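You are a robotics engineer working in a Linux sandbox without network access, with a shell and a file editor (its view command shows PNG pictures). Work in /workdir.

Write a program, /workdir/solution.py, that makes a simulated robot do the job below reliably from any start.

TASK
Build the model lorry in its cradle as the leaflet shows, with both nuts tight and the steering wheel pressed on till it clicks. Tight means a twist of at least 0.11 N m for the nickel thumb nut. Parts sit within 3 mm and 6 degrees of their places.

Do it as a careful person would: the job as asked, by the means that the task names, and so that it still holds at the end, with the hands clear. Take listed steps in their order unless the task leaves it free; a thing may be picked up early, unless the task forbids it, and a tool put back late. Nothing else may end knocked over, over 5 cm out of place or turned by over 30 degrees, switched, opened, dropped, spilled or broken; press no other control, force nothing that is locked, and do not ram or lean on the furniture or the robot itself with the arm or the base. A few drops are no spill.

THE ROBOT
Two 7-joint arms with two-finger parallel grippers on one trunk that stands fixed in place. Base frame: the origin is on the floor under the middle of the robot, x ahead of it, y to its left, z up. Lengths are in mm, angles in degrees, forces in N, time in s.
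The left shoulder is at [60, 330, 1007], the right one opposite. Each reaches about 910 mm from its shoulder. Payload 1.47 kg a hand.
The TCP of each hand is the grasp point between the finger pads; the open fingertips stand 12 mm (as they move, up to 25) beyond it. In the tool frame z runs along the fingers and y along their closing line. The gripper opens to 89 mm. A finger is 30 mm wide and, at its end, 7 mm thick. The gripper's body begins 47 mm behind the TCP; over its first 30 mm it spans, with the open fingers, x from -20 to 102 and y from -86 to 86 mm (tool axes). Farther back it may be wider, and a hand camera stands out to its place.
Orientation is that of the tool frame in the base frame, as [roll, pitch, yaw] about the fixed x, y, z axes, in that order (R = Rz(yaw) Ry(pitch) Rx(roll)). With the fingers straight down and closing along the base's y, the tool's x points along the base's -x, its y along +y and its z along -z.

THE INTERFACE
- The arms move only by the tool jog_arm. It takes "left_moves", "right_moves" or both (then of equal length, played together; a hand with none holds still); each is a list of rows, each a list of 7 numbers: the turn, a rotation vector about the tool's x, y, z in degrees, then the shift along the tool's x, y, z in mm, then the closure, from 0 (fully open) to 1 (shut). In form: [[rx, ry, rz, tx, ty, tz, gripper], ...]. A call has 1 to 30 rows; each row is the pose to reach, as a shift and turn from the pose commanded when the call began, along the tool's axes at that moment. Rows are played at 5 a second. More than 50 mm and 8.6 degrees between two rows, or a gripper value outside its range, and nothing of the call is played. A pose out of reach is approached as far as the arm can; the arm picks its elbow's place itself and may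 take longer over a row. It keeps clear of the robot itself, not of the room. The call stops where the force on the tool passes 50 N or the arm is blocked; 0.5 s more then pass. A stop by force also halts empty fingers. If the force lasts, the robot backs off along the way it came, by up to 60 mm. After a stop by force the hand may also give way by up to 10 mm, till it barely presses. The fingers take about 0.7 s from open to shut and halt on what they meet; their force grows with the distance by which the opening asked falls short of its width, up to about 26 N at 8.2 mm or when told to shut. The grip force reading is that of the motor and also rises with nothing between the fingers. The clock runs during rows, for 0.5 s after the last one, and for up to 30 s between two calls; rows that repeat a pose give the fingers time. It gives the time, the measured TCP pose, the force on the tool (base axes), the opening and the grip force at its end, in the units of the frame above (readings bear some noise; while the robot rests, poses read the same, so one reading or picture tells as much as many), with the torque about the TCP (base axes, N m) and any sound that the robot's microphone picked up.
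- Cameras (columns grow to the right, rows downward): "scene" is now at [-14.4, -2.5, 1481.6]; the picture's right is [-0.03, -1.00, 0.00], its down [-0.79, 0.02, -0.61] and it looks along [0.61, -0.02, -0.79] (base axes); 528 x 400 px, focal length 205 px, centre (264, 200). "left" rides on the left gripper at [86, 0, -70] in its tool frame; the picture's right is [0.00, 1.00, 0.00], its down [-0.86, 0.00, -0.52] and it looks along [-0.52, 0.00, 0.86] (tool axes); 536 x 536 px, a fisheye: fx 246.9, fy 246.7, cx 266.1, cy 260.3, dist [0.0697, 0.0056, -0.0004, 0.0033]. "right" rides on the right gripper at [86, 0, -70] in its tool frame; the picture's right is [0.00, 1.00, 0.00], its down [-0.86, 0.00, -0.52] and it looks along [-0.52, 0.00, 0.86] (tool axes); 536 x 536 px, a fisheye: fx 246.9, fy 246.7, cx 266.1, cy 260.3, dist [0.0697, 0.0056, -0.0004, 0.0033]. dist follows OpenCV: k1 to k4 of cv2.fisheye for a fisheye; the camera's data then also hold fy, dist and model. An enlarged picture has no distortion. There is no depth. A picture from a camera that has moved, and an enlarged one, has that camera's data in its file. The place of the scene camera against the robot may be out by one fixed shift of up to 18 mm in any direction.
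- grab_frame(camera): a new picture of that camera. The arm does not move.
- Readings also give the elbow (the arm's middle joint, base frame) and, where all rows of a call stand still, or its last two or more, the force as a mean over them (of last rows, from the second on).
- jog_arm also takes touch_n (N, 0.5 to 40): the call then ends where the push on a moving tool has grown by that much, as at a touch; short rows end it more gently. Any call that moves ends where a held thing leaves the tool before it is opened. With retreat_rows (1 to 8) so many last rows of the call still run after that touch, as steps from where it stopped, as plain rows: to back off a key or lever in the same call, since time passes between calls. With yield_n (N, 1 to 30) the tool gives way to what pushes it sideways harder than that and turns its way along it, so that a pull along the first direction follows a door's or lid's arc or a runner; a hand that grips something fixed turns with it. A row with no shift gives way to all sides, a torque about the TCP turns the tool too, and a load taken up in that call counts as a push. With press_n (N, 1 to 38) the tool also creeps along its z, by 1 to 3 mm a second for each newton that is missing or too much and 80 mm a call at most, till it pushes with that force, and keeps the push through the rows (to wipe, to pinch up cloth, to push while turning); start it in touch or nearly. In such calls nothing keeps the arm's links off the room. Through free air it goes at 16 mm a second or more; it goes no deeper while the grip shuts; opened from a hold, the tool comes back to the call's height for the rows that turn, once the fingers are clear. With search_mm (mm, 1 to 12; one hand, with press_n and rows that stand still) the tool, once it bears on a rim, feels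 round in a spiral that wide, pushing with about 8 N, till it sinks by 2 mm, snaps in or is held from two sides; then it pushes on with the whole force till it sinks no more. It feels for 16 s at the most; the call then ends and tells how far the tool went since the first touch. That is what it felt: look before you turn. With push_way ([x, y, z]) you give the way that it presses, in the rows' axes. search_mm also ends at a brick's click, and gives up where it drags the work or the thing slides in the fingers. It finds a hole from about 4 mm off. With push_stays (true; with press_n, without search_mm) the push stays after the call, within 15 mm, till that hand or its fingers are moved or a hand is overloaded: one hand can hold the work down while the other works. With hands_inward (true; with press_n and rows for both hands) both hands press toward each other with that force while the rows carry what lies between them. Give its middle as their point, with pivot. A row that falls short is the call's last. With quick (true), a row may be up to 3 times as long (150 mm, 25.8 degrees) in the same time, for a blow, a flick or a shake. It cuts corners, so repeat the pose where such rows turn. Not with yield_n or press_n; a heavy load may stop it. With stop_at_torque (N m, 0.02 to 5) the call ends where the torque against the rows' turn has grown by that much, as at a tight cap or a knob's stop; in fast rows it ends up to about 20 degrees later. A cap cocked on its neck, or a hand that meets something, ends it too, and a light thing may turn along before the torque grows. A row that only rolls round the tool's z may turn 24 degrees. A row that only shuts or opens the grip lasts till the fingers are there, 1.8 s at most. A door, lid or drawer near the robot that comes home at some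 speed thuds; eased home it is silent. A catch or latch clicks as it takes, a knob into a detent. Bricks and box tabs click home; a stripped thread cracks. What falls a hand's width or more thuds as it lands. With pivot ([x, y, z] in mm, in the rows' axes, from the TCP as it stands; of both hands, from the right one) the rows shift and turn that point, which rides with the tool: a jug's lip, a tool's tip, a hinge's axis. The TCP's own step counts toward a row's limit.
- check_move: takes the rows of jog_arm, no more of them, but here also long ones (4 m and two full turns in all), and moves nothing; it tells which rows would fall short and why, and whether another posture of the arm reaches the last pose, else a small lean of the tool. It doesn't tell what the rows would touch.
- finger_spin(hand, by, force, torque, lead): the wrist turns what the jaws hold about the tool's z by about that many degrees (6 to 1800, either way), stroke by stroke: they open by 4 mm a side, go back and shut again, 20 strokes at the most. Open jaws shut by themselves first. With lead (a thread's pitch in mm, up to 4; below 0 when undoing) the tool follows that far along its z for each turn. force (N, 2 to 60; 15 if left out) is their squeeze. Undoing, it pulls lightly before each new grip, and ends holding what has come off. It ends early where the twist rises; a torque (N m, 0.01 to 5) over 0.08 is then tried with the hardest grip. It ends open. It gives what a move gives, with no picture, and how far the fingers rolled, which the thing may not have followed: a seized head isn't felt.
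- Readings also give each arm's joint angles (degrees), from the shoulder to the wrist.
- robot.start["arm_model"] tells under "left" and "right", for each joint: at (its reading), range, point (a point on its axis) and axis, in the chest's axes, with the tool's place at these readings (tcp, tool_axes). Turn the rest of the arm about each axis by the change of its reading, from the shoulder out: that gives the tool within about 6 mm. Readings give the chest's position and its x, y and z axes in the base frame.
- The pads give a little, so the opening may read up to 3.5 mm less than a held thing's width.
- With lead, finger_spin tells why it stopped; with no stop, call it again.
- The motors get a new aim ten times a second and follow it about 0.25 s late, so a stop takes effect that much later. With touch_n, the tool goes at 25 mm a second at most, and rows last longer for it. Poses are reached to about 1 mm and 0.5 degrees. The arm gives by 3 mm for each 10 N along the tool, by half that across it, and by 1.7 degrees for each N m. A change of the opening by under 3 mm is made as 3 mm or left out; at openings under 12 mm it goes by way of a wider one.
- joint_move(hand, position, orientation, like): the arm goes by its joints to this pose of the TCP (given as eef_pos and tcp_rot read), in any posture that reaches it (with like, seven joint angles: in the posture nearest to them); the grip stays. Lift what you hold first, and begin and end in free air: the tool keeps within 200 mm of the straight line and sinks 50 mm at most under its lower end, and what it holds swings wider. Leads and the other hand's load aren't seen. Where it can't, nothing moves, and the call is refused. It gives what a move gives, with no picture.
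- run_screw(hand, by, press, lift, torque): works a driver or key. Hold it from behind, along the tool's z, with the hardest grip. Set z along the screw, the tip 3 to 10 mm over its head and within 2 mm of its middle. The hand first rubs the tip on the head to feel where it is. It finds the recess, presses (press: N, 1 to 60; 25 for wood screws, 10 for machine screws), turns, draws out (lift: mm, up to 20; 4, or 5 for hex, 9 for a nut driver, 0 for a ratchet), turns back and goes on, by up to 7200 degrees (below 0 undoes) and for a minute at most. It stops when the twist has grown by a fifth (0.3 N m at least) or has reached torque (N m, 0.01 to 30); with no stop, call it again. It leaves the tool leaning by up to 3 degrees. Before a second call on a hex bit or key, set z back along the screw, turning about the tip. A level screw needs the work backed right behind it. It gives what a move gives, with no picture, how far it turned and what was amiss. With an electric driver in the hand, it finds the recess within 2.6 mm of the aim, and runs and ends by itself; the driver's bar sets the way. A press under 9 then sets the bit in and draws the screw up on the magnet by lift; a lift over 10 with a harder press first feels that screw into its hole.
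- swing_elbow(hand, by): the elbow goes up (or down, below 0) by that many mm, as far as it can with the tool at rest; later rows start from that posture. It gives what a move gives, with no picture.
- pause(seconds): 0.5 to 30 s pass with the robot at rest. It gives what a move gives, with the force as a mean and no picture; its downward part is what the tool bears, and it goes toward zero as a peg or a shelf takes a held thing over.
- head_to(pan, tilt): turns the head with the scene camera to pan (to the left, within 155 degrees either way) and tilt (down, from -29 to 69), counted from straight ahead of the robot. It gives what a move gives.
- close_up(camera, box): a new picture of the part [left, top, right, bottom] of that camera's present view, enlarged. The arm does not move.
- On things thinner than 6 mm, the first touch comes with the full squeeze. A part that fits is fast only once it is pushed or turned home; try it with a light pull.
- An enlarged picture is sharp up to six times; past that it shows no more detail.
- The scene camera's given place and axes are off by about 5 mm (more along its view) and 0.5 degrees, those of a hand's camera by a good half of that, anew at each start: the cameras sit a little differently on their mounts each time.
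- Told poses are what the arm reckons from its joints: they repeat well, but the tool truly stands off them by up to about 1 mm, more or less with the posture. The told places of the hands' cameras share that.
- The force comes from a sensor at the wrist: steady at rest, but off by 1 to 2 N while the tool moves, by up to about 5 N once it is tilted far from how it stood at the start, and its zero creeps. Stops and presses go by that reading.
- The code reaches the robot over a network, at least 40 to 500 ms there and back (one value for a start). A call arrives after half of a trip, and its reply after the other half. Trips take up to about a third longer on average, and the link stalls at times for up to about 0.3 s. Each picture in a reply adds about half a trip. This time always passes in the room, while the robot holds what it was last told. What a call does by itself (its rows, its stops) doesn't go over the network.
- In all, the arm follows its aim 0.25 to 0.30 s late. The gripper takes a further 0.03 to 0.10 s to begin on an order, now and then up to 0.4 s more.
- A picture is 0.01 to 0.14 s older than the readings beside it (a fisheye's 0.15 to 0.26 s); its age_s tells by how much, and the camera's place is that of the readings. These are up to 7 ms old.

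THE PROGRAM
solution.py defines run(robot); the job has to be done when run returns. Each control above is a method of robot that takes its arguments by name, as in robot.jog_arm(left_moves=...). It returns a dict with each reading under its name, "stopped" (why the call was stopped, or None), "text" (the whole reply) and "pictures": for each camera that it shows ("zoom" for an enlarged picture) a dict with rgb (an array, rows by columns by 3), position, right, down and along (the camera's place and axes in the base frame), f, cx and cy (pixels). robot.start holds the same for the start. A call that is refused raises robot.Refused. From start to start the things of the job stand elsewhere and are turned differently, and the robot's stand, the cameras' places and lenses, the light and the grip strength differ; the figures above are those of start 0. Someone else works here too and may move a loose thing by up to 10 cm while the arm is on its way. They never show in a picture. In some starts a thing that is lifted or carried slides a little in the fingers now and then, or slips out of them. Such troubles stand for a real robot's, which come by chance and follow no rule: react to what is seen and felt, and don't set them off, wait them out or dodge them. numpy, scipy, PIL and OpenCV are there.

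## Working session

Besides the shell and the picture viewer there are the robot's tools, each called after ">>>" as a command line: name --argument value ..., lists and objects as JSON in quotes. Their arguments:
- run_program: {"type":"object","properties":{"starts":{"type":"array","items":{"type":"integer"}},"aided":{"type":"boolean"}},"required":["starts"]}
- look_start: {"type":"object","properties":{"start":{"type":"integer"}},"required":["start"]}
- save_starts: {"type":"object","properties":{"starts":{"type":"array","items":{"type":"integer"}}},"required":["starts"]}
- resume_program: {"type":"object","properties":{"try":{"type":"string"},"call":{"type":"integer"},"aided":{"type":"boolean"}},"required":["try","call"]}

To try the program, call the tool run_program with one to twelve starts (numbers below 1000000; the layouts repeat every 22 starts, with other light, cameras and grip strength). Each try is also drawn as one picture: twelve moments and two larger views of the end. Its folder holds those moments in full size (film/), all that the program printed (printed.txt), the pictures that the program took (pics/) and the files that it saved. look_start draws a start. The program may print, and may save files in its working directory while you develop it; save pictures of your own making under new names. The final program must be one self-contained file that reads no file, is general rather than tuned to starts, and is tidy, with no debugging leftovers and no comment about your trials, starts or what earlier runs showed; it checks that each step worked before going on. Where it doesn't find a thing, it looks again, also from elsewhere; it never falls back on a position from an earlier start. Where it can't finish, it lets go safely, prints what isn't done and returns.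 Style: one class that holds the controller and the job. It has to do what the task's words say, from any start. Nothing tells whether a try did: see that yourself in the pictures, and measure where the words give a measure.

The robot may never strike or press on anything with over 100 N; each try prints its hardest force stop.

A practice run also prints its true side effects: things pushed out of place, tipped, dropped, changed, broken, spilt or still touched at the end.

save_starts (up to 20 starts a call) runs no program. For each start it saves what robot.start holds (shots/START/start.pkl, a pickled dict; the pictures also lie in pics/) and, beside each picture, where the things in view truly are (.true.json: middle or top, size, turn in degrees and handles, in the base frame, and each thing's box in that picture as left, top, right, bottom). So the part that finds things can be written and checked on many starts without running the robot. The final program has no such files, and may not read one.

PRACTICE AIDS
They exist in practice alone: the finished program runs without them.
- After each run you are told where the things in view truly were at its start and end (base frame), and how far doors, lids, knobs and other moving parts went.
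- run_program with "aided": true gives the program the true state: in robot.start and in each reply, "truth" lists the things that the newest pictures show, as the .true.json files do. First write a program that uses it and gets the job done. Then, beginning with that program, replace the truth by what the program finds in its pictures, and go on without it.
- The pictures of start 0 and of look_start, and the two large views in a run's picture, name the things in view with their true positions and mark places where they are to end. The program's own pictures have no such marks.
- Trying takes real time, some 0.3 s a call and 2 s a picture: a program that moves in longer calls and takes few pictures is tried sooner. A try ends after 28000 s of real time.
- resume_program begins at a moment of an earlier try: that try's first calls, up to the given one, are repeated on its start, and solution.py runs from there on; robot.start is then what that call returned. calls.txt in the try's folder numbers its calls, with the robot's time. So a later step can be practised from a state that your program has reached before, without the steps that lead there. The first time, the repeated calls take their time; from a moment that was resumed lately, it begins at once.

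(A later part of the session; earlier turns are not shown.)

```bash
cd /workdir && cat src/4_plan.py src/5_class.py
```

```text
# ---------------------------------------------------------------- hands and holds

HANDS = ("left", "right")
FULL_OPENING = 89.0
MOST_TILT = 76
CAMERA_MOUNT = pose((86.3, 0, -70.2), (0, -31.13, 0)) @ flat(yaw=90)


def tool_pose(position, yaw, lean=0.0, side=0.0):
    """The tool pointing down with its camera side towards yaw; lean swings the fingertips that way."""
    T = flat(*position)
    T[:3, :3] = Rotation.from_euler("xyz", (180 + side, -lean, yaw), degrees=True).as_matrix()
    return T


def angles_of(tool):
    roll, pitch, yaw = Rotation.from_matrix(tool[:3, :3]).as_euler("xyz", degrees=True)
    return np.array([yaw, -pitch, wrap(roll - 180)])


def heading(vector):
    return np.degrees(np.arctan2(vector[..., 1], vector[..., 0]))


def gap_between(one, other):
    """The distance and the angle between two poses."""
    return np.linalg.norm(one[:3, 3] - other[:3, 3]), np.linalg.norm(turn_of(one @ inverse(other)))


def between(start, end, step=45.0, turn=7.5):
    """Poses along the straight way from start to end, no farther apart than step and turn."""
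    shift, spin = end[:3, 3] - start[:3, 3], turn_of(end @ inverse(start))
    count = int(max(np.linalg.norm(shift) / step, np.linalg.norm(spin) / turn)) + 1
    return [nudged(start, np.r_[shift, spin] * i / count) for i in range(1, count + 1)]


def stretch_of(shoulder, tools):
    """How far the wrist is from the shoulder for tool poses; the straight arm gives 649."""
    offset = tools[..., :3, 3] - 247 * tools[..., :3, 2] - shoulder
    along = (offset * tools[..., :3, 2]).sum(-1)
    return np.hypot(along, np.sqrt((offset ** 2).sum(-1) - along ** 2) - 76)


def strain_of(shoulder, tools):
    """How awkward tool poses are for an arm; infinite where it cannot take them and lift from them."""
    stretch = np.maximum(stretch_of(shoulder, tools), stretch_of(shoulder - 45 * UP, tools))
    wrist = tools[..., :3, 3] - 247 * tools[..., :3, 2] - shoulder
    near = np.minimum(*(np.linalg.norm(v[..., :2], axis=-1) for v in (wrist, tools[..., :3, 3] - shoulder)))
    roll = abs(wrap(heading(tools[..., :3, 0]) - heading(wrist)))
    tilt = tilt_of(-tools[..., :3, 2])
    strain = tilt / 12 + (np.maximum(stretch - 600, 0) + np.maximum(roll - 115, 0) + np.maximum(280 - near, 0) / 2) / 25
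    return np.where((stretch < 642) & (near > 210) & (roll < 160), strain, np.inf)


def way_out(tool):
    """The steepest way up that keeps a thing between the jaws."""
    way = UP - tool[2, 1] * tool[:3, 1]
    return way / np.linalg.norm(way)


def tip_of(opening):
    """How far the fingertips stand beyond the TCP."""
    return np.interp(opening, (0, 8, 22, 36, 49, 62, 75, 89), (24.5, 25.4, 25.4, 24.7, 23.3, 21, 17.4, 12))


def opening_for(width):
    return max(width + 8, 13)


def hand_boxes(inner, outer):
    """Boxes (x0, x1, y0, y1, z0, z1) round the hand's half on +y, for jaws between two openings. Fingers first."""
    tip = tip_of(inner)
    fingers = [(-15, 15, inner / 2, outer / 2 + thick, tip_of(outer) - high, tip - low)
               for low, high, thick in ((0, 17, 7), (17, 39, 11.5), (39, 50, 16), (50, 60, 30))]
    return np.array([*fingers, (-22, 22, 0, 68 + 0.23 * outer, -115, tip - 60), (-24, 108, 0, 28, -120, -44),
                     (-46, 46, 0, 55, -170, -70), (-55, 55, 0, 55, -310, -170)])


def hand_screen(opening):
    """The parts of the hand that can hide things from its camera."""
    solids = mirrored([box(*bounds) for bounds in hand_boxes(opening + 0.4, opening + 0.4)[:4]], "y")
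    solids += [box(-16, 16, -80, 80, -70, tip_of(opening) - 60), box(-38, 38, -50, 50, -120, -47)]
    return SimpleNamespace(solids=solids, planes=[planes_of(solid) for solid in solids])


def gaps_to(tools, boxes, points):
    """The distances of points from the hand's boxes; either the tool poses or the points may be many."""
    local = np.einsum("...i,...ij->...j", points - tools[..., :3, 3], tools[..., :3, :3])[..., None, :]
    local[..., 1] = abs(local[..., 1])
    gaps = np.maximum(np.maximum(boxes[:, ::2] - local, local - boxes[:, 1::2]), 0)
    return np.sqrt(np.einsum("...i,...i", gaps, gaps).min(-1))


def nearest_to(tool, boxes, cloud):
    """The distance from the hand's boxes to the nearest of the points, up to 20, and that point."""
    local = (cloud - tool[:3, 3]) @ tool[:3, :3]
    local[:, 1] = abs(local[:, 1])
    near = cloud[((local > boxes[:, ::2].min(0) - 20) & (local < boxes[:, 1::2].max(0) + 20)).all(1)]
    gaps = gaps_to(tool, boxes, near)
    return (min(gaps.min(), 20), near[gaps.argmin()]) if len(near) else (20, None)


def clearance(tool, boxes, cloud):
    return nearest_to(tool, boxes, cloud)[0]


def lowest_of(tools, boxes):
    """The height of the boxes' lowest corner for tool poses."""
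    corners = np.vstack([box(x0, x1, -y1, y1, z0, z1) for x0, x1, _, y1, z0, z1 in boxes])
    return (tools[..., 2, :3] @ corners.T).min(-1) + tools[..., 2, 3]


def thinned(cloud, middle):
    """Fewer points, the more so the farther they are from the middle; the highest of each cell stays."""
    cloud = cloud[np.argsort(-cloud[:, 2])]
    cell = 2.0 ** np.searchsorted((45, 70, 130), np.linalg.norm(cloud[:, :2] - middle[:2], axis=1))
    keys = np.floor(cloud / cell[:, None] / (1.3, 1.3, 3)) @ (1, 4096, 4096 ** 2) + cell * 4096 ** 3
    return cloud[np.unique(keys, return_index=True)[1]]


def holds_of(kind, frame, width):
    """For each way the tool may point at a thing: the places from which it pinches it, and how poor a hold each is."""
    cloud, middle = moved(inverse(frame), kind.shape.cloud), moved(inverse(frame), kind.middle)
    face = cloud[(abs(cloud[:, 1] - width / 2) < 0.35) & (abs(cloud[:, 0]) < 55)]
    sides = np.ptp(face[:, ::2], axis=0)
    thin = kind in BOARDS and sides.min() < 2
    face = face[np.unique(np.round(face / (1 if thin else max(2, np.sqrt(sides.prod()) / 14))), axis=0, return_index=True)[1]]
    for camera_side, lean in itertools.product(HALF_TURN, range(-180, 180, 10)):
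        T = tool_pose((0, 0, 0), camera_side, lean)
        spots, weight = face @ T[:3, [0, 2]], middle @ T[:3, [0, 2]]
        tips = lattice(weight[0] + np.arange(-36, 37, 2), np.arange(spots[:, 1].min() + 2, spots[:, 1].max() + 7), 0)
        tips = tips.reshape(-1, 3)[:, :2]
        depth, aside = tips[:, 1:] - spots[:, 1], tips[:, :1] - spots[:, 0]
        inset = np.minimum(np.minimum(depth, 35 - depth), 15 - abs(aside))
        good = inset.max(1) > (0.3 if thin else 2)
        tips, inset = tips[good], inset[good]
        share = (inset > 0) / (inset > 0).sum(1, keepdims=True)
        centre = share @ spots
        spread = np.sqrt(np.maximum(share @ (spots ** 2).sum(1) - (centre ** 2).sum(1), 0))
        lever = abs((centre - weight) @ (AHEAD @ T[:3, [0, 2]]))
        costs = (0.6 * np.maximum(7 - inset.max(1), 0) + lever / 12 + 6 / (1 + spread)
                 + abs(tips[:, 0] - centre[:, 0]) / 15 + np.maximum(tips[:, 1] - centre[:, 1] - 10, 0) / 30)
        fair = costs < costs.min() + (11 if thin else 5)
        places = moved(frame, (tips[fair] - (0, tip_of(width))) @ T[:3, [0, 2]].T)
        yield SimpleNamespace(width=width, turn=frame @ T, places=places, costs=costs[fair])


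def cheapest(costs, sides, limit):
    """The hold whose cost, with the strain and crowding on each side, is least and under the limit.

    A side is (tool poses by hold and choice, strains, room so far, boxes, cloud). Each point found to be
    in the way of one candidate is tried on all the others. Gives the cost, the hold and its choices.
    """
    while True:
        burdens = [np.where(room > 1.4, strains + np.maximum(6 / np.maximum(room, 1) - 0.5, 0), np.inf)
                   for _, strains, room, _, _ in sides]
        totals = costs + sum(burden.min(1) for burden in burdens)
        hold = totals.argmin()
        if totals[hold] >= limit:
            return None
        choices, settled = [burden[hold].argmin() for burden in burdens], True
        for (tools, _, room, boxes, cloud), choice, burden in zip(sides, choices, burdens):
            gap, point = nearest_to(tools[hold, choice], boxes, cloud)
            if gap < 0.97 * min(room[hold, choice], 12):
                alive = (totals - burden.min(1).clip(max=1e6))[:, None] + burden < limit
                room[alive] = np.minimum(room[alive], gaps_to(tools[alive], boxes, point))
                settled = False
        if settled:
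            return totals[hold], hold, choices


def view_of(picture, usual_tone=None):
    T = flat(*picture["position"])
    T[:3, :3] = Rotation.from_matrix(np.array([picture[name] for name in ("right", "down", "along")]).T).as_matrix()
    return SimpleNamespace(rgb=picture["rgb"], pose=T, fx=picture["f"], fy=picture.get("fy", picture["f"]),
                           cx=picture["cx"], cy=picture["cy"], dist=picture.get("dist"), screens=[], mask=None,
                           tone=tone_of(picture["rgb"], usual_tone))


# ---------------------------------------------------------------- the controller and the job

SEEN = 0.33  # the least score of a close fit that counts as seeing a thing
LOCATED = 0.3  # the same for a thing that may lie any way up
FIRM_TWIST, TEST_TWIST = 0.24, 0.15  # N m: the most that a nut is turned with, and what it must then resist


class Setback(Exception):
    """Something did not go as it should; the text says what."""


class LorryBuilder:
    def __init__(self, robot):
        self.robot = robot
        self.readings = dict(robot.start)
        self.offset = {hand: np.zeros(3) for hand in HANDS}
        self.shoulder = {hand: np.add(robot.start["chest position"], robot.start["arm_model"][hand]["point"][0])
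                         for hand in HANDS}
        self.lens = {hand: view_of(robot.start["pictures"][hand]) for hand in HANDS}
        self.mount_error = {hand: np.eye(4) for hand in HANDS}
        self.opening = {hand: FULL_OPENING for hand in HANDS}
        self.busy_hand = None
        self.held = None
        self.cradle = None
        self.things = []
        self.last_seen = None
        self.failed_holds = []
        self.searches = 0
        self.others = self.free_top = np.zeros((0, 3))

    # ------------------------------------------------------------ talking to the robot

    def call(self, name, **arguments):
        try:
            reply = getattr(self.robot, name)(**arguments)
        except self.robot.Refused as refusal:
            raise Setback("%s was refused (%s)" % (name, refusal))
        self.readings.update({"heard": "", **reply})
        return reply

    def tool(self, hand):
        T = flat(*self.readings[hand + "_eef_pos"] + self.offset[hand])
        T[:3, :3] = Rotation.from_euler("xyz", self.readings[hand + "_tcp_rot"], degrees=True).as_matrix()
        return T

    def width(self, hand):
        return self.readings[hand + "_gripper_width"]

    def play(self, hand, poses, opening=None, **options):
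        """Go through the poses, in the arm's steps of 1 mm and half a degree; tells whether it got to the last."""
        if opening is not None:
            self.opening[hand] = opening
        closure = float(np.clip(1 - self.opening[hand] / FULL_OPENING, 0, 1))
        for first in range(0, len(poses), 30):
            now = self.tool(hand)
            steps = [(np.round(2 * turn_of(T @ inverse(now))) / 2, np.round(T[:3, 3] - now[:3, 3])) for T in poses[first:first + 30]]
            rows = [[*np.ravel(step @ now[:3, :3]).tolist(), closure] for step in steps]
            reply = self.call("jog_arm", **{hand + "_moves": rows}, **options)
            if self.held is not None and ("left the tool" in (reply["stopped"] or "") or self.width(hand) < 0.5):
                self.lose(hand)
            if reply["stopped"] or any("out of reach" in key for key in reply):
                return False
        return True

    def lose(self, hand):
        """Note that the held thing has left the fingers."""
        thing, self.held = self.held, None
        thing.pose = self.tool(hand) @ inverse(thing.grip)
        self.forget(thing)
        raise Setback("the %s slipped out of the fingers" % thing.kind.name)

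    def follow(self, hand, stations, opening=None, step=45.0, **options):
        """Go from station to station in straight lines."""
        stations = [self.tool(hand), *stations]
        poses = [T for start, end in zip(stations, stations[1:]) for T in between(start, end, step)]
        return self.play(hand, poses + poses[-1:], opening, **options)

    def set_jaws(self, hand, opening):
        self.play(hand, [self.tool(hand)] * 2, opening)

    def picture(self, hand, point=None, size=None):
        """A picture by the hand's camera: all of it, or `size` mm across round a point."""
        if point is None:
            picture = self.call("grab_frame", camera=hand)["pictures"][hand]
        else:
            lens = SimpleNamespace(**{**vars(self.lens[hand]), "pose": self.tool(hand) @ CAMERA_MOUNT})
            half = np.arctan2(size / 2, np.linalg.norm(point - lens.pose[:3, 3])) * lens.fx
            middle = np.clip(project(lens, [point])[0], half + 45, np.array(lens.rgb.shape[1::-1]) - half - 45)
            corners = [int(round(value)) for value in (*(middle - half), *(middle + half))]
            picture = self.call("close_up", camera=hand, box=corners)["pictures"]["zoom"]
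        view = view_of(picture, self.lens[hand].tone)
        self.lens[hand].tone = view.tone
        view.tool = view.pose @ inverse(CAMERA_MOUNT)
        self.offset[hand] = view.tool[:3, 3] - self.readings[hand + "_eef_pos"]
        view.pose = view.pose @ self.mount_error[hand]
        view.screens = [(hand_screen(self.width(hand)), view.tool)]
        return view

    # ------------------------------------------------------------ moving about

    @property
    def level(self):
        return self.cradle.pose[2, 3]

    def bearing(self, hand, point):
        return heading(point - self.shoulder[hand])

    def cloud(self, without=None):
        """Points on all known things but one."""
        return np.vstack([moved(thing.pose, thing.kind.shape.cloud) for thing in self.things if thing is not without])

    def within_reach(self, hand, tool):
        """The pose, drawn towards or pushed away from the shoulder as far as the arm needs."""
        outward = flat(yaw=self.bearing(hand, tool[:3, 3]))[:3, 0]
        while stretch_of(self.shoulder[hand], tool) > 642 and (tool[:3, 3] - self.shoulder[hand]) @ outward > 300:
            tool = flat(*-3 * outward) @ tool
        while (tool[:3, 3] - 247 * tool[:3, 2] - self.shoulder[hand]) @ outward < 200:
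            tool = flat(*3 * outward) @ tool
        return tool

    def sweep(self, hand, start, end):
        """Poses from start to end that keep the wrist away from the end of its roll."""
        roll = self.readings[hand + "_joint angles"][6] * (1 if hand == "left" else -1)
        first, last = angles_of(start), angles_of(end)
        roll += self.bearing(hand, start[:3, 3])
        first[0] = roll + wrap(first[0] - roll)
        last[0] = self.bearing(hand, end[:3, 3]) + wrap(last[0] - self.bearing(hand, end[:3, 3]))
        shift = end[:3, 3] - start[:3, 3]
        count = int(max(np.linalg.norm(shift) / 42, np.linalg.norm(last - first) / 7.5)) + 1
        return [tool_pose(start[:3, 3] + shift * s, *(first + (last - first) * s)) for s in np.linspace(0, 1, count + 1)]

    def bulk(self, hand, opening):
        """The boxes of the hand and of what it holds."""
        if self.held is None:
            return hand_boxes(*sorted((self.width(hand), opening)))
        corners = moved(inverse(self.held.grip), self.held.kind.shape.corners)
        (x0, y0, z0), (x1, y1, z1) = corners.min(0), corners.max(0)
        return np.vstack([hand_boxes(self.width(hand), self.width(hand)), (x0, x1, 0, max(-y0, y1), z0, z1)])

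    def away(self, hand, tool):
        """The way to get clear of tall things: up, and for a hand that is far out, back."""
        outward = (tool[:3, 3] - self.shoulder[hand]) * (1, 1, 0)
        far = np.clip((np.linalg.norm(outward) - 350) / 200, 0, 1)
        return (1 - 0.6 * far) * UP - far * outward / np.linalg.norm(outward)

    def raised_clear(self, hand, tool, opening=None):
        """The pose, raised and drawn back till the hand and its load are clear of all things."""
        boxes = self.bulk(hand, self.opening[hand] if opening is None else opening)
        cloud = self.cloud(self.held)
        for _ in range(100):
            reached = self.within_reach(hand, tool)
            if clearance(reached, boxes, cloud) < 13 or lowest_of(reached, boxes) < self.level + 5:
                tool = flat(z=4) @ tool
            elif clearance(reached, boxes, self.others) < 8:
                tool = flat(*6 * self.away(hand, tool)) @ tool
            else:
                break
        return reached

    def travel(self, hand, goal, opening=None, descend=True):
        """Go up, across over the things and round whatever is tall, and down to the goal (or stay above it)."""
        if self.busy_hand not in (None, hand):
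            self.park(self.busy_hand)
        self.busy_hand = hand
        boxes = self.bulk(hand, self.opening[hand] if opening is None else opening)
        way, cloud = self.sweep(hand, self.tool(hand), goal), thinned(self.cloud(self.held), np.full(3, 1e4))
        height = min(way[0][2, 3], goal[2, 3])
        while True:
            raised = [self.within_reach(hand, flat(z=max(height - T[2, 3], 0)) @ T) for T in way]
            if all(clearance(T, boxes, cloud) > 12 and lowest_of(T, boxes) > self.level + 12 for T in raised):
                break
            height += 6
        pulls, aways = np.zeros(len(raised)), [self.away(hand, T) for T in raised]
        for i in range(1, len(raised) - 1):
            while clearance(flat(*pulls[i] * aways[i]) @ raised[i], boxes, self.others) < 15 and pulls[i] < 250:
                pulls[i] += 10
        pulls[1:-1] = np.maximum(pulls[1:-1], np.maximum(pulls[2:], pulls[:-2]) - 15)
        stations = [self.within_reach(hand, flat(*pull * away) @ T) for pull, away, T in zip(pulls, aways, raised)]
        straight_up = [flat(z=min(raised[0][2, 3] - way[0][2, 3], 45)) @ way[0]]
        straight_down = [flat(z=min(raised[-1][2, 3] - goal[2, 3], 45)) @ goal]
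        if not self.follow(hand, straight_up) or not self.follow(hand, stations + straight_down + [goal] * descend, opening):
            raise Setback("the %s arm was stopped on its way" % hand)

    def park(self, hand):
        bearing = 20 if hand == "left" else -60
        place = self.shoulder[hand] + flat(yaw=bearing)[:3, 0] * 300
        self.travel(hand, tool_pose((*place[:2], self.level + 360), bearing))
        self.busy_hand = None

    def unwind(self, hand):
        """If the shoulder is wound up towards its limit, change to the twin posture in which it is not."""
        first, second = self.readings[hand + "_joint angles"][:2]
        if abs(first) < 120 or second > 0:
            return
        bearing = self.bearing(hand, self.tool(hand)[:3, 3])
        place = self.shoulder[hand] + flat(yaw=bearing)[:3, 0] * 460
        self.travel(hand, self.raised_clear(hand, tool_pose((*place[:2], self.level + 380), bearing)))
        first, second, third, *rest = self.readings[hand + "_joint angles"]
        if abs(first) > 40 and second < 0:
            self.call("joint_move", hand=hand, position=self.readings[hand + "_eef_pos"],
                      orientation=self.readings[hand + "_tcp_rot"], like=[wrap(first + 180), -second, wrap(third + 180), *rest])
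```

```bash
cd /workdir && cat src/6_survey.py
```

```text
    # ------------------------------------------------------------ getting to know the place

    def nearest_hand(self, point):
        return min(HANDS, key=lambda hand: np.linalg.norm(point - self.shoulder[hand]))

    def find_cradle(self):
        views = list(self.lens.values())
        height = min(self.tool(hand)[2, 3] for hand in HANDS)
        for turn in (0, 30, -25):
            if turn:
                for hand in HANDS:
                    bearing = heading(np.array([500, 0]) - self.shoulder[hand][:2]) + turn
                    place = self.shoulder[hand] + flat(yaw=bearing)[:3, 0] * 350
                    self.follow(hand, self.sweep(hand, self.tool(hand), tool_pose((*place[:2], height + 70), bearing, 25)))
                views = [self.picture(hand) for hand in HANDS]
            T, score = self.fit_cradle(spot_cradle(views, height), views)
            LOG('cradle', T[:3, 3], yaw_of(T), score)
            if score > 0.2:
                self.cradle = make_thing(CRADLE, T)
                self.things = [self.cradle]
                return
        raise Setback("the cradle was not found")

    def fit_cradle(self, guess, views):
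        """The cradle's pose and score, trying it both ways round."""
        fits = []
        for way in (guess, guess @ flat(yaw=180)):
            T, _ = search(CRADLE.shape, way, views, (10, 10, 10, 0, 0, 4), pitch=2)
            fits.append(refine(CRADLE.shape, T, views, (5, 5, 5, 0, 0, 3), grain=0.5))
        return max(fits, key=lambda fit: fit[1])

    def overlook(self, hand, point, height=350):
        """Put the hand's camera high over a point of the table."""
        bearing = self.bearing(hand, point)
        place = np.r_[point[:2], self.level + height] - 65 * flat(yaw=bearing)[:3, 0]
        self.travel(hand, self.within_reach(hand, tool_pose(place, bearing, 15)))

    def tiles(self):
        """Points of the table from above which the whole work place is seen."""
        frame = self.cradle.pose @ flat(yaw=180 * (self.cradle.pose[:2, 1] @ self.cradle.pose[:2, 3] > 0))
        return moved(frame, [(245, 70, 10), (245, -210, 10), (-15, -150, 10), (-15, 80, 10), (-275, -130, 10), (-275, 100, 10)])

    def survey(self):
        """Look over the table, calibrate both cameras and list what there is."""
        if self.cradle is None:
            self.find_cradle()
        for hand in HANDS:
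            self.follow(hand, [flat(z=max(self.level + 360 - self.tool(hand)[2, 3], 0)) @ self.tool(hand)])
            self.park(hand)
        self.mount_error = {hand: np.eye(4) for hand in HANDS}
        first = self.nearest_hand(self.cradle.pose[:3, 3])
        order = sorted(HANDS, key=lambda hand: hand == first)
        views = []
        for hand in order:
            for point in self.tiles():
                if self.nearest_hand(point) == hand:
                    self.overlook(hand, point)
                    views += [(hand, self.picture(hand)), (hand, self.picture(hand, point, 400))]
        pictures = [view for _, view in views]
        self.cradle.pose, _ = self.fit_cradle(self.cradle.pose, pictures[1::2])
        self.others, _ = lay_of_the_table(pictures, self.things, self.cradle.pose[:3, 3])
        for hand in reversed(order):
            try:
                self.calibrate(hand)
            except Setback:
                if hand == first:
                    raise
                self.recover()
        for hand, view in views:
            view.pose = view.pose @ self.mount_error[hand]
        self.take_stock(pictures[1::2], LOOSE)
        self.others, self.free_top = lay_of_the_table(pictures, self.things, self.cradle.pose[:3, 3])
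        KEEP('survey', (views, self.cradle.pose))

    def calibrate(self, hand):
        """Find how the hand's camera really sits, from the cradle seen from four sides and one touch on it."""
        middle = moved(self.cradle.pose, (0, 0, 10))
        bearing, corners, fits = self.bearing(hand, middle), box(-108, 108, -52, 52, 0, 10), []
        for roll, height, back in ((-125, 110, 60), (-40, 160, -20), (40, 110, 70), (125, 160, 0)):
            yaw = bearing + roll
            self.travel(hand, self.raised_clear(hand, tool_pose(middle + height * UP - back * flat(yaw=yaw)[:3, 0], yaw)))
            view = self.picture(hand, middle, 260)
            T, _ = search(CRADLE.shape, self.cradle.pose, [view], (12, 12, 10, 0, 0, 2), pitch=1.5)
            for grain in (0.5, 0.25, 0.15):
                T, score = refine(CRADLE.shape, T, [view], (3, 3, 3, 1, 1, 1), grain=grain)
            SHOW('cal', view, [(CRADLE.shape, T)], score)
            if score > 0.25:
                fits.append((view.pose, moved(inverse(view.pose) @ T, corners)))
        if len(fits) < 3:
            raise Setback("the %s camera does not show the cradle well enough" % hand)
        level, above = self.level, tool_pose(middle + 42 * UP, bearing + 90)
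        if stretch_of(self.shoulder[hand], above) < 640:
            self.travel(hand, flat(z=60) @ above, 0)
            if not self.follow(hand, [above], touch_n=3) or self.follow(hand, [flat(z=-35) @ above], step=1.5, touch_n=2):
                raise Setback("the cradle is not at the height where it was seen")
            level = self.tool(hand)[2, 3] - tip_of(0) - 10
            self.follow(hand, [flat(z=60) @ above], FULL_OPENING)

        def misfit(x):
            error, cradle = pose(x[:3], x[3:6]), flat(x[6], x[7], level, x[8])
            return np.r_[np.ravel([moved(camera @ error, seen) - moved(cradle, corners) for camera, seen in fits]),
                         x[:6] / (20, 20, 20, 3, 3, 3)]

        x = least_squares(misfit, np.r_[np.zeros(6), middle[:2], yaw_of(self.cradle.pose)], loss="cauchy", f_scale=0.7).x
        LOG('cal', hand, x.round(2), level, 'rms', misfit(x)[:-6].reshape(-1, 3).std(0).round(2))
        self.mount_error[hand] = pose(x[:3], x[3:6])
        if hand == self.nearest_hand(middle):
            self.cradle.pose = flat(x[6], x[7], level, x[8])

    def of_kind(self, *kinds):
        return [thing for thing in self.things if thing.kind in kinds]

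    def missing(self, kind):
        return kind.count - len(self.of_kind(kind))

    def take_stock(self, views, kinds):
        """Add what the views show of the kinds and is not listed yet."""
        found = [thing for view in views for thing in sightings(view, kinds, self.level)]
        for thing in sorted(found, key=lambda thing: -thing.score):
            if thing.score > 0.38 and self.missing(thing.kind) and all(overlap(thing, other) < 0.3 for other in self.things):
                self.things.append(thing)
                LOG('found', thing.kind.name, thing.pose[:3, 3], round(yaw_of(thing.pose), 1), round(thing.score, 2))
                if thing.kind is HOLDER:
                    self.list_boards(thing, views)

    def list_boards(self, holder, views):
        """Find which way round the holder stands, and which of its slots are full."""
        def board(kind, T):
            return make_thing(kind, T, np.mean([refine(kind.shape, T, [view], (1.5, 1.5, 1.5, 0, 0, 1), grain=0.4)[1] for view in views]))

        views = [weighed(view, SIDE_BOARD, self.things) for view in views if shows(view, holder.pose[:3, 3], 60)]
        ways = []
        for way in holder.pose @ HOLDER.alike:
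            slots = sorted((board(kind, way @ flat(0, y, 4)) for kind, y in BOARDS_IN_HOLDER), key=lambda board: -board.score)
            ways.append([board for kind in BOARDS for board in [b for b in slots if b.kind is kind][:self.missing(kind)]])
        LOG('holder ways', [np.round([b.score for b in boards], 2) for boards in ways])
        self.things += [board for board in max(ways, key=lambda boards: sum(board.score for board in boards)) if board.score > 0.2]

    def in_holder(self, thing):
        return thing.kind in BOARDS and thing.seat is None and any(overlap(thing, holder) > 0.9 for holder in self.of_kind(HOLDER))

    def forget(self, *things):
        """Strike things that are not where they were thought to be off the list."""
        self.last_seen = moved(things[0].pose, things[0].kind.middle)
        self.things = [other for other in self.things if not any(other is thing for thing in things)]

    def look_round(self, point, size):
        """Pictures of a place from three sides."""
        hand = self.nearest_hand(point)
        bearing, distance = self.bearing(hand, point), np.linalg.norm((point - self.shoulder[hand])[:2])
        lean = pose(point, np.interp(distance, (150, 300, 660, 820), (25, 0, 0, -35)) * flat(yaw=bearing)[:3, 1])
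        rolls = np.array([-115, 0, 115]) * (1 if wrap(yaw_of(self.tool(hand)) - bearing) < 0 else -1)
        views = []
        for roll in rolls + 12 * (self.searches % 3 - 1):
            tool = lean @ tool_pose(max(75, 0.8 * size - 70) * UP, bearing + roll)
            self.travel(hand, self.raised_clear(hand, tool, FULL_OPENING), FULL_OPENING)
            views.append(self.picture(hand, point, size))
        return views

    def find_near(self, kind, place):
        """Look from three sides for a thing that lies near a place, any way up; lists it and tells whether it is there."""
        views = [weighed(view, kind, self.things) for view in self.look_round(place, kind.size + 90)]
        KEEP('locate', (kind, views, self.things, place, self.level))
        thing = locate(kind, views, self.screens(flat(*place)), place, self.level)
        SHOW('locate ' + kind.name, views, [(kind.shape, thing.pose)], thing.score, moved(thing.pose, kind.middle), tilt_of(thing.pose[:3, 2]))
        if thing.score < LOCATED:
            return False
        self.things.append(thing)
        self.last_seen, thing.untouched = None, False
        distance = cKDTree(moved(thing.pose, kind.shape.cloud)[:, :2]).query(self.others[:, :2])[0]
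        self.others = self.others[distance > 20]
        if kind is HOLDER:
            self.list_boards(thing, views)
        return True

    def look_for(self, kind):
        """Search for a missing thing: where it was last seen, then all over the table."""
        self.searches += 1
        start = self.cradle.pose[:3, 3] if self.last_seen is None else np.r_[self.last_seen[:2], self.level]
        shift, tried = flat(yaw=137 * self.searches)[:3, 0] * 30, []
        for point in [start, *sorted(self.tiles() + shift, key=lambda tile: np.linalg.norm(tile - start))]:
            hand = self.nearest_hand(point)
            self.overlook(hand, point, 260 if point is start else 320)
            view = weighed(self.picture(hand, point, 380), kind, self.things)
            leads = [lead for lead in patches(view, view.evidence > 0.75, kind, self.level)
                     if np.linalg.norm(self.free_top - lead, axis=1).min() < 65]
            SHOW('search ' + kind.name, view, [], leads)
            for lead in leads[:3] + [start + 20 * UP] * (point is start and self.last_seen is not None):
                if all(np.linalg.norm(lead - other) > 25 for other in tried):
                    tried.append(lead)
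                    if self.find_near(kind, lead):
                        return
        raise Setback("a %s was not found" % kind.name)
```

```bash
cd /workdir && sed -n 1,270p src/7_job.py
```

```text
    # ------------------------------------------------------------ planning

    def plan(self, thing, goals, start=None):
        """The best hand and hold to bring a thing from where it is (or from start) to one of the goals, or None."""
        kind, start = thing.kind, thing.pose if start is None else start
        if kind.holds is None:
            kind.holds = [holds for frame, width in kind.pinches for holds in holds_of(kind, frame, width)]
        around, own = np.vstack([self.cloud(thing), self.others]), thinned(kind.shape.cloud, kind.middle)
        ends = (start @ kind.alike, combined(np.array(goals), kind.alike))
        clouds = [thinned(around[around[:, 2] > moved(T, own)[:, 2].min() - 25], moved(T, kind.middle))
                  for T in (start, np.mean(goals, axis=0))]
        tilts = [[tilt_of(-poses[:, :3, :3] @ holds.turn[:3, 2]) for poses in ends] for holds in kind.holds]
        bounds = [holds.costs.min() + (source.min() + target.min()) / 12 for holds, (source, target) in zip(kind.holds, tilts)]
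        best = None
        for number, hand in itertools.product(np.argsort(bounds), HANDS):
            limit = 30 if best is None else best.cost - 0.05
            usable = [np.flatnonzero(tilt < min(MOST_TILT, tilt.min() + 35)) for tilt in tilts[number]]
            if bounds[number] >= limit or not all(map(len, usable)):
                continue
            found = self.best_hold(hand, kind.holds[number], [poses[i] for poses, i in zip(ends, usable)], [*clouds, own], limit)
            if found is not None:
                best, (goal, turn) = found, divmod(usable[1][found.target], len(kind.alike))
                vars(best).update(thing=thing, goals=goals, goal=goal, turn=kind.alike[turn])
        LOG('plan', kind.name, best and (best.hand, 'c%.1f w%d' % (best.cost, best.width), 'tip', moved(best.grip, (0, 0, tip_of(best.width))), angles_of(best.source @ best.grip), angles_of(goals[best.goal] @ best.turn @ best.grip), 'goal %d room %.1f' % (best.goal, best.room)))
        return best

    def best_hold(self, hand, holds, ends, clouds, limit):
        """Of holds that point one way, the best under a limit of cost for one of the poses at each end, or None."""
        width, grips = holds.width, np.repeat([holds.turn], len(holds.places), axis=0)
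        grips[:, :3, 3] = holds.places
        if any(stretch_of(self.shoulder[hand], poses @ grips[0]).min() > 720 for poses in ends):
            return None
        boxes, sides = hand_boxes(width, opening_for(width)), []
        for poses, cloud in zip(ends, clouds):
            tools = poses @ grips[:, None]
            room = np.minimum(3 * (lowest_of(tools, boxes) - self.level) - 1.5, 20)
            sides.append((tools, strain_of(self.shoulder[hand], tools), room, boxes, cloud))
        tools, strains = sides[0][:2]
        strains += abs(wrap(heading(tools[..., :3, 0]) - heading(self.tool(hand)[:3, 0]))) / 300
        for failed in self.failed_holds:
            strains += 2.0 * (np.linalg.norm((tools - failed) @ (20, 0, 20, 1), axis=-1) < 12)
        sides.append((grips[:, None], 0, np.full((len(grips), 1), 3.5), hand_boxes(*[opening_for(width)] * 2), clouds[2]))
        found = cheapest(holds.costs + 0.5 * (hand != self.busy_hand), sides, limit)
        if found is None:
            return None
        cost, hold, (source, target, _) = found
        return SimpleNamespace(cost=cost, hand=hand, width=width, grip=grips[hold], source=ends[0][source], target=target,
                               room=clearance(tools[hold, source], boxes, clouds[0]))

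    def free_spots(self, thing, near):
        """Places of the table with room for the thing, the handiest first."""
        room = cKDTree(np.vstack([self.cloud(thing), self.others])[:, :2]).query(self.free_top[:, :2])[0] - thing.kind.size / 2
        reach = np.linalg.norm(self.free_top[:, :2] - self.shoulder[self.nearest_hand(near)][:2], axis=1)
        costs = np.linalg.norm(self.free_top - near, axis=1) + abs(reach - 500) - 4 * np.minimum(room, 65)
        spots = []
        for spot in self.free_top[np.argsort(costs)][room[np.argsort(costs)] > min(15, room.max() - 15)]:
            if len(spots) < 6 and all(np.linalg.norm(spot - other) > 70 for other in spots):
                spots.append(spot)
        return spots

    def plan_stopover(self, thing, goals):
        """A plan to put the thing on a free spot, or None.

        It is to stand there so that another hold takes it to one of the goals, or else to be more upright than it is.
        """
        kind, spots = thing.kind, self.free_spots(thing, (thing.pose[:3, 3] + goals[0][:3, 3]) / 2)
        for spot in spots:
            stands = [flat(*spot, yaw) for yaw in np.arange(0, 1 if kind.spin is UP else kind.period, 45)]
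            if self.plan(thing, stands) is not None:
                onward = [self.plan(thing, goals, T) for T in stands]
                least = min((plan.cost for plan in onward if plan), default=0)
                stands = [T for T, plan in zip(stands, onward) if plan and plan.cost < least + 2]
                plan = self.plan(thing, stands) if stands else None
                if plan is not None:
                    return plan
        for tilt, spot in itertools.product(np.arange(20, tilt_of(thing.pose[:3, 2]) - 24, 14), spots[:2]):
            ways = np.concatenate([turns(axis, (tilt, -tilt)) for axis in (AHEAD, LEFT)])[:1 if kind.spin is UP else 4]
            stands = [flat(*spot - moved(T, kind.middle) * (1, 1, 0) - moved(T, kind.shape.corners)[:, 2].min() * UP) @ T
                      for T in combined(turns(UP, range(0, 360, 45)), ways)]
            plan = self.plan(thing, stands)
            if plan is not None:
                return plan
        return None

    # ------------------------------------------------------------ looking closely

    def screens(self, near, *without):
        """The things round a pose that may hide what is being fitted."""
        return [(thing.kind.shape, thing.pose) for thing in self.things
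                if not any(thing is other for other in (self.held, *without)) and gap_between(thing.pose, near)[0] < 180]

    def portrait(self, hand, thing):
        return self.picture(hand, moved(thing.pose, thing.kind.middle), min(thing.kind.size + 35, 190))

    def refit(self, thing, view, reach=6):
        """Correct the place and heading of a loose thing; gives the fit's score."""
        kind, screens = thing.kind, self.screens(thing.pose, thing)
        view = weighed(view, kind, [other for other in self.things if other is not thing])
        upright = tilt_of(thing.pose[:3, 2]) < 1
        turn, fits = 0 if upright and kind.spin is UP else 6, []
        guesses = [search(kind.shape, thing.pose @ flat(yaw=way), [view], (reach, reach, 0, 0, 0, turn), screens, 0.8)[0]
                   for way in (HALF_TURN if upright and kind.period == 360 else (0,))]
        for T in (thing.pose, *guesses):
            T, _ = refine(kind.shape, T, [view], (2, 2, 0.3, 0, 0, turn / 2), screens, 0.35)
            fits.append(refine(kind.shape, T, [view], (1, 1, 0.3, 0, 0, turn / 4), screens, 0.15))
        T, score = max(fits, key=lambda fit: fit[1])
        SHOW('refit ' + kind.name, view, [(kind.shape, T)], [f[1] for f in fits], T[:3, 3] - thing.pose[:3, 3], wrap(yaw_of(T) - yaw_of(thing.pose)))
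        if score > SEEN:
            thing.pose = T
        return score

    def look_in_hand(self, hand, view=None, doubt=False):
        """Correct where the held thing sits in the fingers, in case it has slid; tells whether it is seen there."""
        thing = self.held
        thing.pose = self.tool(hand) @ inverse(thing.grip)
        if view is None or thing.kind.size < 35:
            view = self.portrait(hand, thing)
        close, shape, before = seen_from(view, view.tool), thing.kind.shape, inverse(thing.grip)

        def fit(reaches, play):
            T = before
            for reach in reaches:
                T, _ = search(shape, T, [close], reach, pitch=0.2 + reach[0] / 12)
            for grain in (0.2, 0.12):
                T, score = refine(shape, T, [close], (max(play, 0.5), 0.3, play, 0.05, play, 0.05), grain=grain)
            return T, score

        T, score = fit([], 0.25)
        other, other_score = fit([(9, 0, 9, 0, 14, 0), (3, 0, 3, 0, 6, 0)], 2)
        slid = other_score > score + (0.07 if doubt else 0.1) and apparent_gap(shape, before, other, close) > 0.9
        LOG('   apparent', round(apparent_gap(shape, before, other, close), 2), 'SLID' * int(slid))
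        SHOW('hand ' + thing.kind.name, close, [(shape, other if slid else T)], [score, other_score], ((other if slid else T) - before)[:3, 3], turn_of((other if slid else T) @ thing.grip))
        if slid:
            T, score = other, other_score
        if score > 0.25:
            thing.grip, thing.pose = inverse(T), view.tool @ T
        return score > 0.25

    def guides_of(self, step):
        return [thing for kind in step.guides for thing in self.of_kind(kind) if thing.done or kind in (CRADLE, HOLDER)]

    def seat_pose(self, step, seat):
        return self.guides_of(step)[0].pose @ seat

    def look_at_lorry(self, step, views):
        """Correct the pose of the step's guides and of all that is built on them."""
        guides = self.guides_of(step)
        frame = guides[0].pose
        shape = merged([(thing.kind.shape, inverse(frame) @ thing.pose) for thing in guides])
        screens = self.screens(frame, *guides)
        T, _ = search(shape, frame, views, (3, 3, 1, 0, 0, 2), screens)
        T, _ = refine(shape, T, views, (1.5, 1.5, 1, 0, 0, 1), screens, 0.2)
        T, score = refine(shape, T, views, (1, 1, 0.5, 0.1, 0.1, 0.5), screens, 0.12)
        SHOW('lorry', views[-1], [(shape, T)], score, (T - frame)[:3, 3], turn_of(T @ inverse(frame)), screens=screens)
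        if score > 0.25:
            shift = flat(*T[:3, 3], yaw_of(T)) @ inverse(frame)
            for thing in self.things:
                if thing is guides[0] or (thing.seat is not None and RANK[thing.kind.name] > RANK[guides[0].kind.name]):
                    thing.pose = shift @ thing.pose

    def fit_on_seat(self, thing, goal, views):
        """Fit a thing at or a little over a goal; gives its pose, the score, and how far it is aside and too high."""
        shape, screens, fits = thing.kind.shape, self.screens(goal, thing), []
        for guess in (goal, thing.pose, flat(z=3) @ goal, flat(z=6) @ goal):
            T, _ = refine(shape, guess, views, (1.5, 1.5, 1.5, 1.5, 1.5, 1.5), screens, 0.3)
            fits.append(refine(shape, T, views, (1, 1, 1, 1, 1, 1), screens, 0.15))
        T, score = max(fits[0], *((T, score - 0.03) for T, score in fits[1:]), key=lambda fit: fit[1])
        error = min(inverse(goal) @ T @ thing.kind.alike, key=lambda offset: np.linalg.norm(turn_of(offset)))
        shifts = moved(error, shape.corners) - shape.corners
        aside, rise = np.linalg.norm(shifts[:, :2].mean(0)), shifts[:, 2].max()
        SHOW('placed ' + thing.kind.name, views[-1], [(shape, T)], [f[1] for f in fits], error[:3, 3], turn_of(error), aside, rise, screens=screens)
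        return T, score, aside, rise

    def check_seated(self, step, thing, seat, hand, height=0.0):
        """Look, in doubt from three places, whether a thing sits on its seat or that high over it; if not, it is loose."""
        start, wide, close = self.tool(hand), [], []
        for side in (0, 55, -55):
            if side:
                self.travel(hand, self.raised_clear(hand, start @ flat(-20, side)))
            wide.append(self.picture(hand, moved(thing.pose, thing.kind.middle), 150))
            close.append(self.portrait(hand, thing) if thing.kind.size < 35 else wide[-1])
            self.look_at_lorry(step, wide)
            goal = flat(z=height) @ self.seat_pose(step, seat)
            T, score, aside, rise = self.fit_on_seat(thing, goal, close)
            if score > SEEN and aside < 2.2 and rise < 1.8:
                thing.pose, thing.seat = flat(*T[:2, 3], goal[2, 3] - height, yaw_of(T)), seat
                return
        thing.pose, thing.seat = T, None
        if score > SEEN:
            raise Setback("the %s does not sit right" % thing.kind.name)
        self.forget(thing)
        raise Setback("the %s is not seen on its seat" % thing.kind.name)

    # ------------------------------------------------------------ picking and placing

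    def approach(self, plan):
        """Look at the plan's thing from close by; gives the plan for the thing as it is seen there."""
        thing = plan.thing
        for _ in range(3):
            hand, aim = plan.hand, plan.source @ plan.grip
            post, opening = flat(*45 * way_out(aim)) @ aim, min(max(plan.width + 24, 50), FULL_OPENING)
            if plan.width < 3:
                aside = np.sign(aim[:3, 1] @ (self.shoulder[hand] - aim[:3, 3]))
                post, opening = flat(z=25) @ aim @ flat(-20, 60 * aside), opening_for(plan.width)
            self.travel(hand, self.raised_clear(hand, post, opening), opening)
            if self.refit(thing, self.portrait(hand, thing)) < SEEN:
                with_holder = self.in_holder(thing) and thing.untouched
                self.forget(thing, *filter(self.in_holder, self.things * with_holder), *self.of_kind(HOLDER) * with_holder)
                raise Setback("the %s is not where it was" % thing.kind.name)
            plan = self.plan(thing, plan.goals)
            if plan is None:
                raise Setback("no hold suits the " + thing.kind.name)
            if plan.hand == hand and np.less(gap_between(aim, plan.source @ plan.grip), (25, 25)).all():
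                break
        return plan

    def pick(self, plan):
        """Take the plan's thing; gives the plan as it was carried out."""
        self.unwind(plan.hand)
        plan = self.approach(plan)
        thing, hand, aim = plan.thing, plan.hand, plan.source @ plan.grip
        lowest, way = lowest_of(aim, hand_boxes(plan.width, plan.width)), way_out(aim)
        lift = min(moved(thing.pose, thing.kind.shape.corners)[:, 2].max() + 8 - lowest, 45)
        opening = min(opening_for(plan.width) + np.clip(plan.room - 3, 0, 6), FULL_OPENING)
        self.travel(hand, flat(*lift * way) @ aim, opening)
        thing.untouched = False
        arrived = self.follow(hand, [flat(*6 * way) @ aim], touch_n=3)
        if arrived and moved(thing.pose, thing.kind.shape.corners)[:, 2].max() < self.level + 4:
            self.follow(hand, [flat(z=-5) @ aim], step=1, touch_n=1.5)
        elif arrived:
            self.follow(hand, [aim], step=3, touch_n=3)
        arrived = gap_between(aim, self.tool(hand))[0] < 3
        if arrived:
            self.set_jaws(hand, 0)
        if not arrived or not max(plan.width - 4, 0.7) < self.width(hand) < plan.width + 2.5:
            self.set_jaws(hand, opening)
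            self.follow(hand, [flat(*lift * way) @ aim])
            self.failed_holds.append(aim)
            self.forget(thing)
            raise Setback("the fingers %s the %s" % ("missed" if arrived else "met something beside", thing.kind.name))
        shift = (inverse(self.tool(hand)) @ plan.source - inverse(plan.grip))[:3, 3]
        LOG('grasp', shift, turn_of(inverse(self.tool(hand)) @ plan.source @ plan.grip), self.width(hand))
        thing.grip, self.held = plan.grip @ flat(-shift[0], 0, -shift[2]), thing
        return plan

    def load(self, hand):
        """The upward force and the tilting torque on a hand at rest."""
        return np.r_[self.readings[hand + "_force"][2], self.readings[hand + "_ft_torque"][:2]]

    def descend(self, hand, height, unloaded):
        """Go straight down to a height, easing past light catches; gives the way that is left and the push there."""
        push = 0
        for turn in range(24):
            tool = self.tool(hand)
            if tool[2, 3] < height + 0.6:
                break
            if turn % 4 == 0:
                self.follow(hand, [flat(z=height - tool[2, 3]) @ tool], step=1, touch_n=2)
                continue
            self.play(hand, [flat(z=-1) @ tool] * 3)
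            push, *torque = self.load(hand) - unloaded
            LOG('step', round(self.tool(hand)[2, 3] - height, 1), round(push, 1), np.round(torque, 2))
            if push > 3 or np.linalg.norm(torque) > 0.13:
                break
        return self.tool(hand)[2, 3] - height, push

    def lower(self, hand, goal):
        """Feel the way down to a pose, trying a step to each side where it catches; gives the way that is left."""
        unloaded, offset = self.load(hand), (goal - self.tool(hand))[:2, 3]
```

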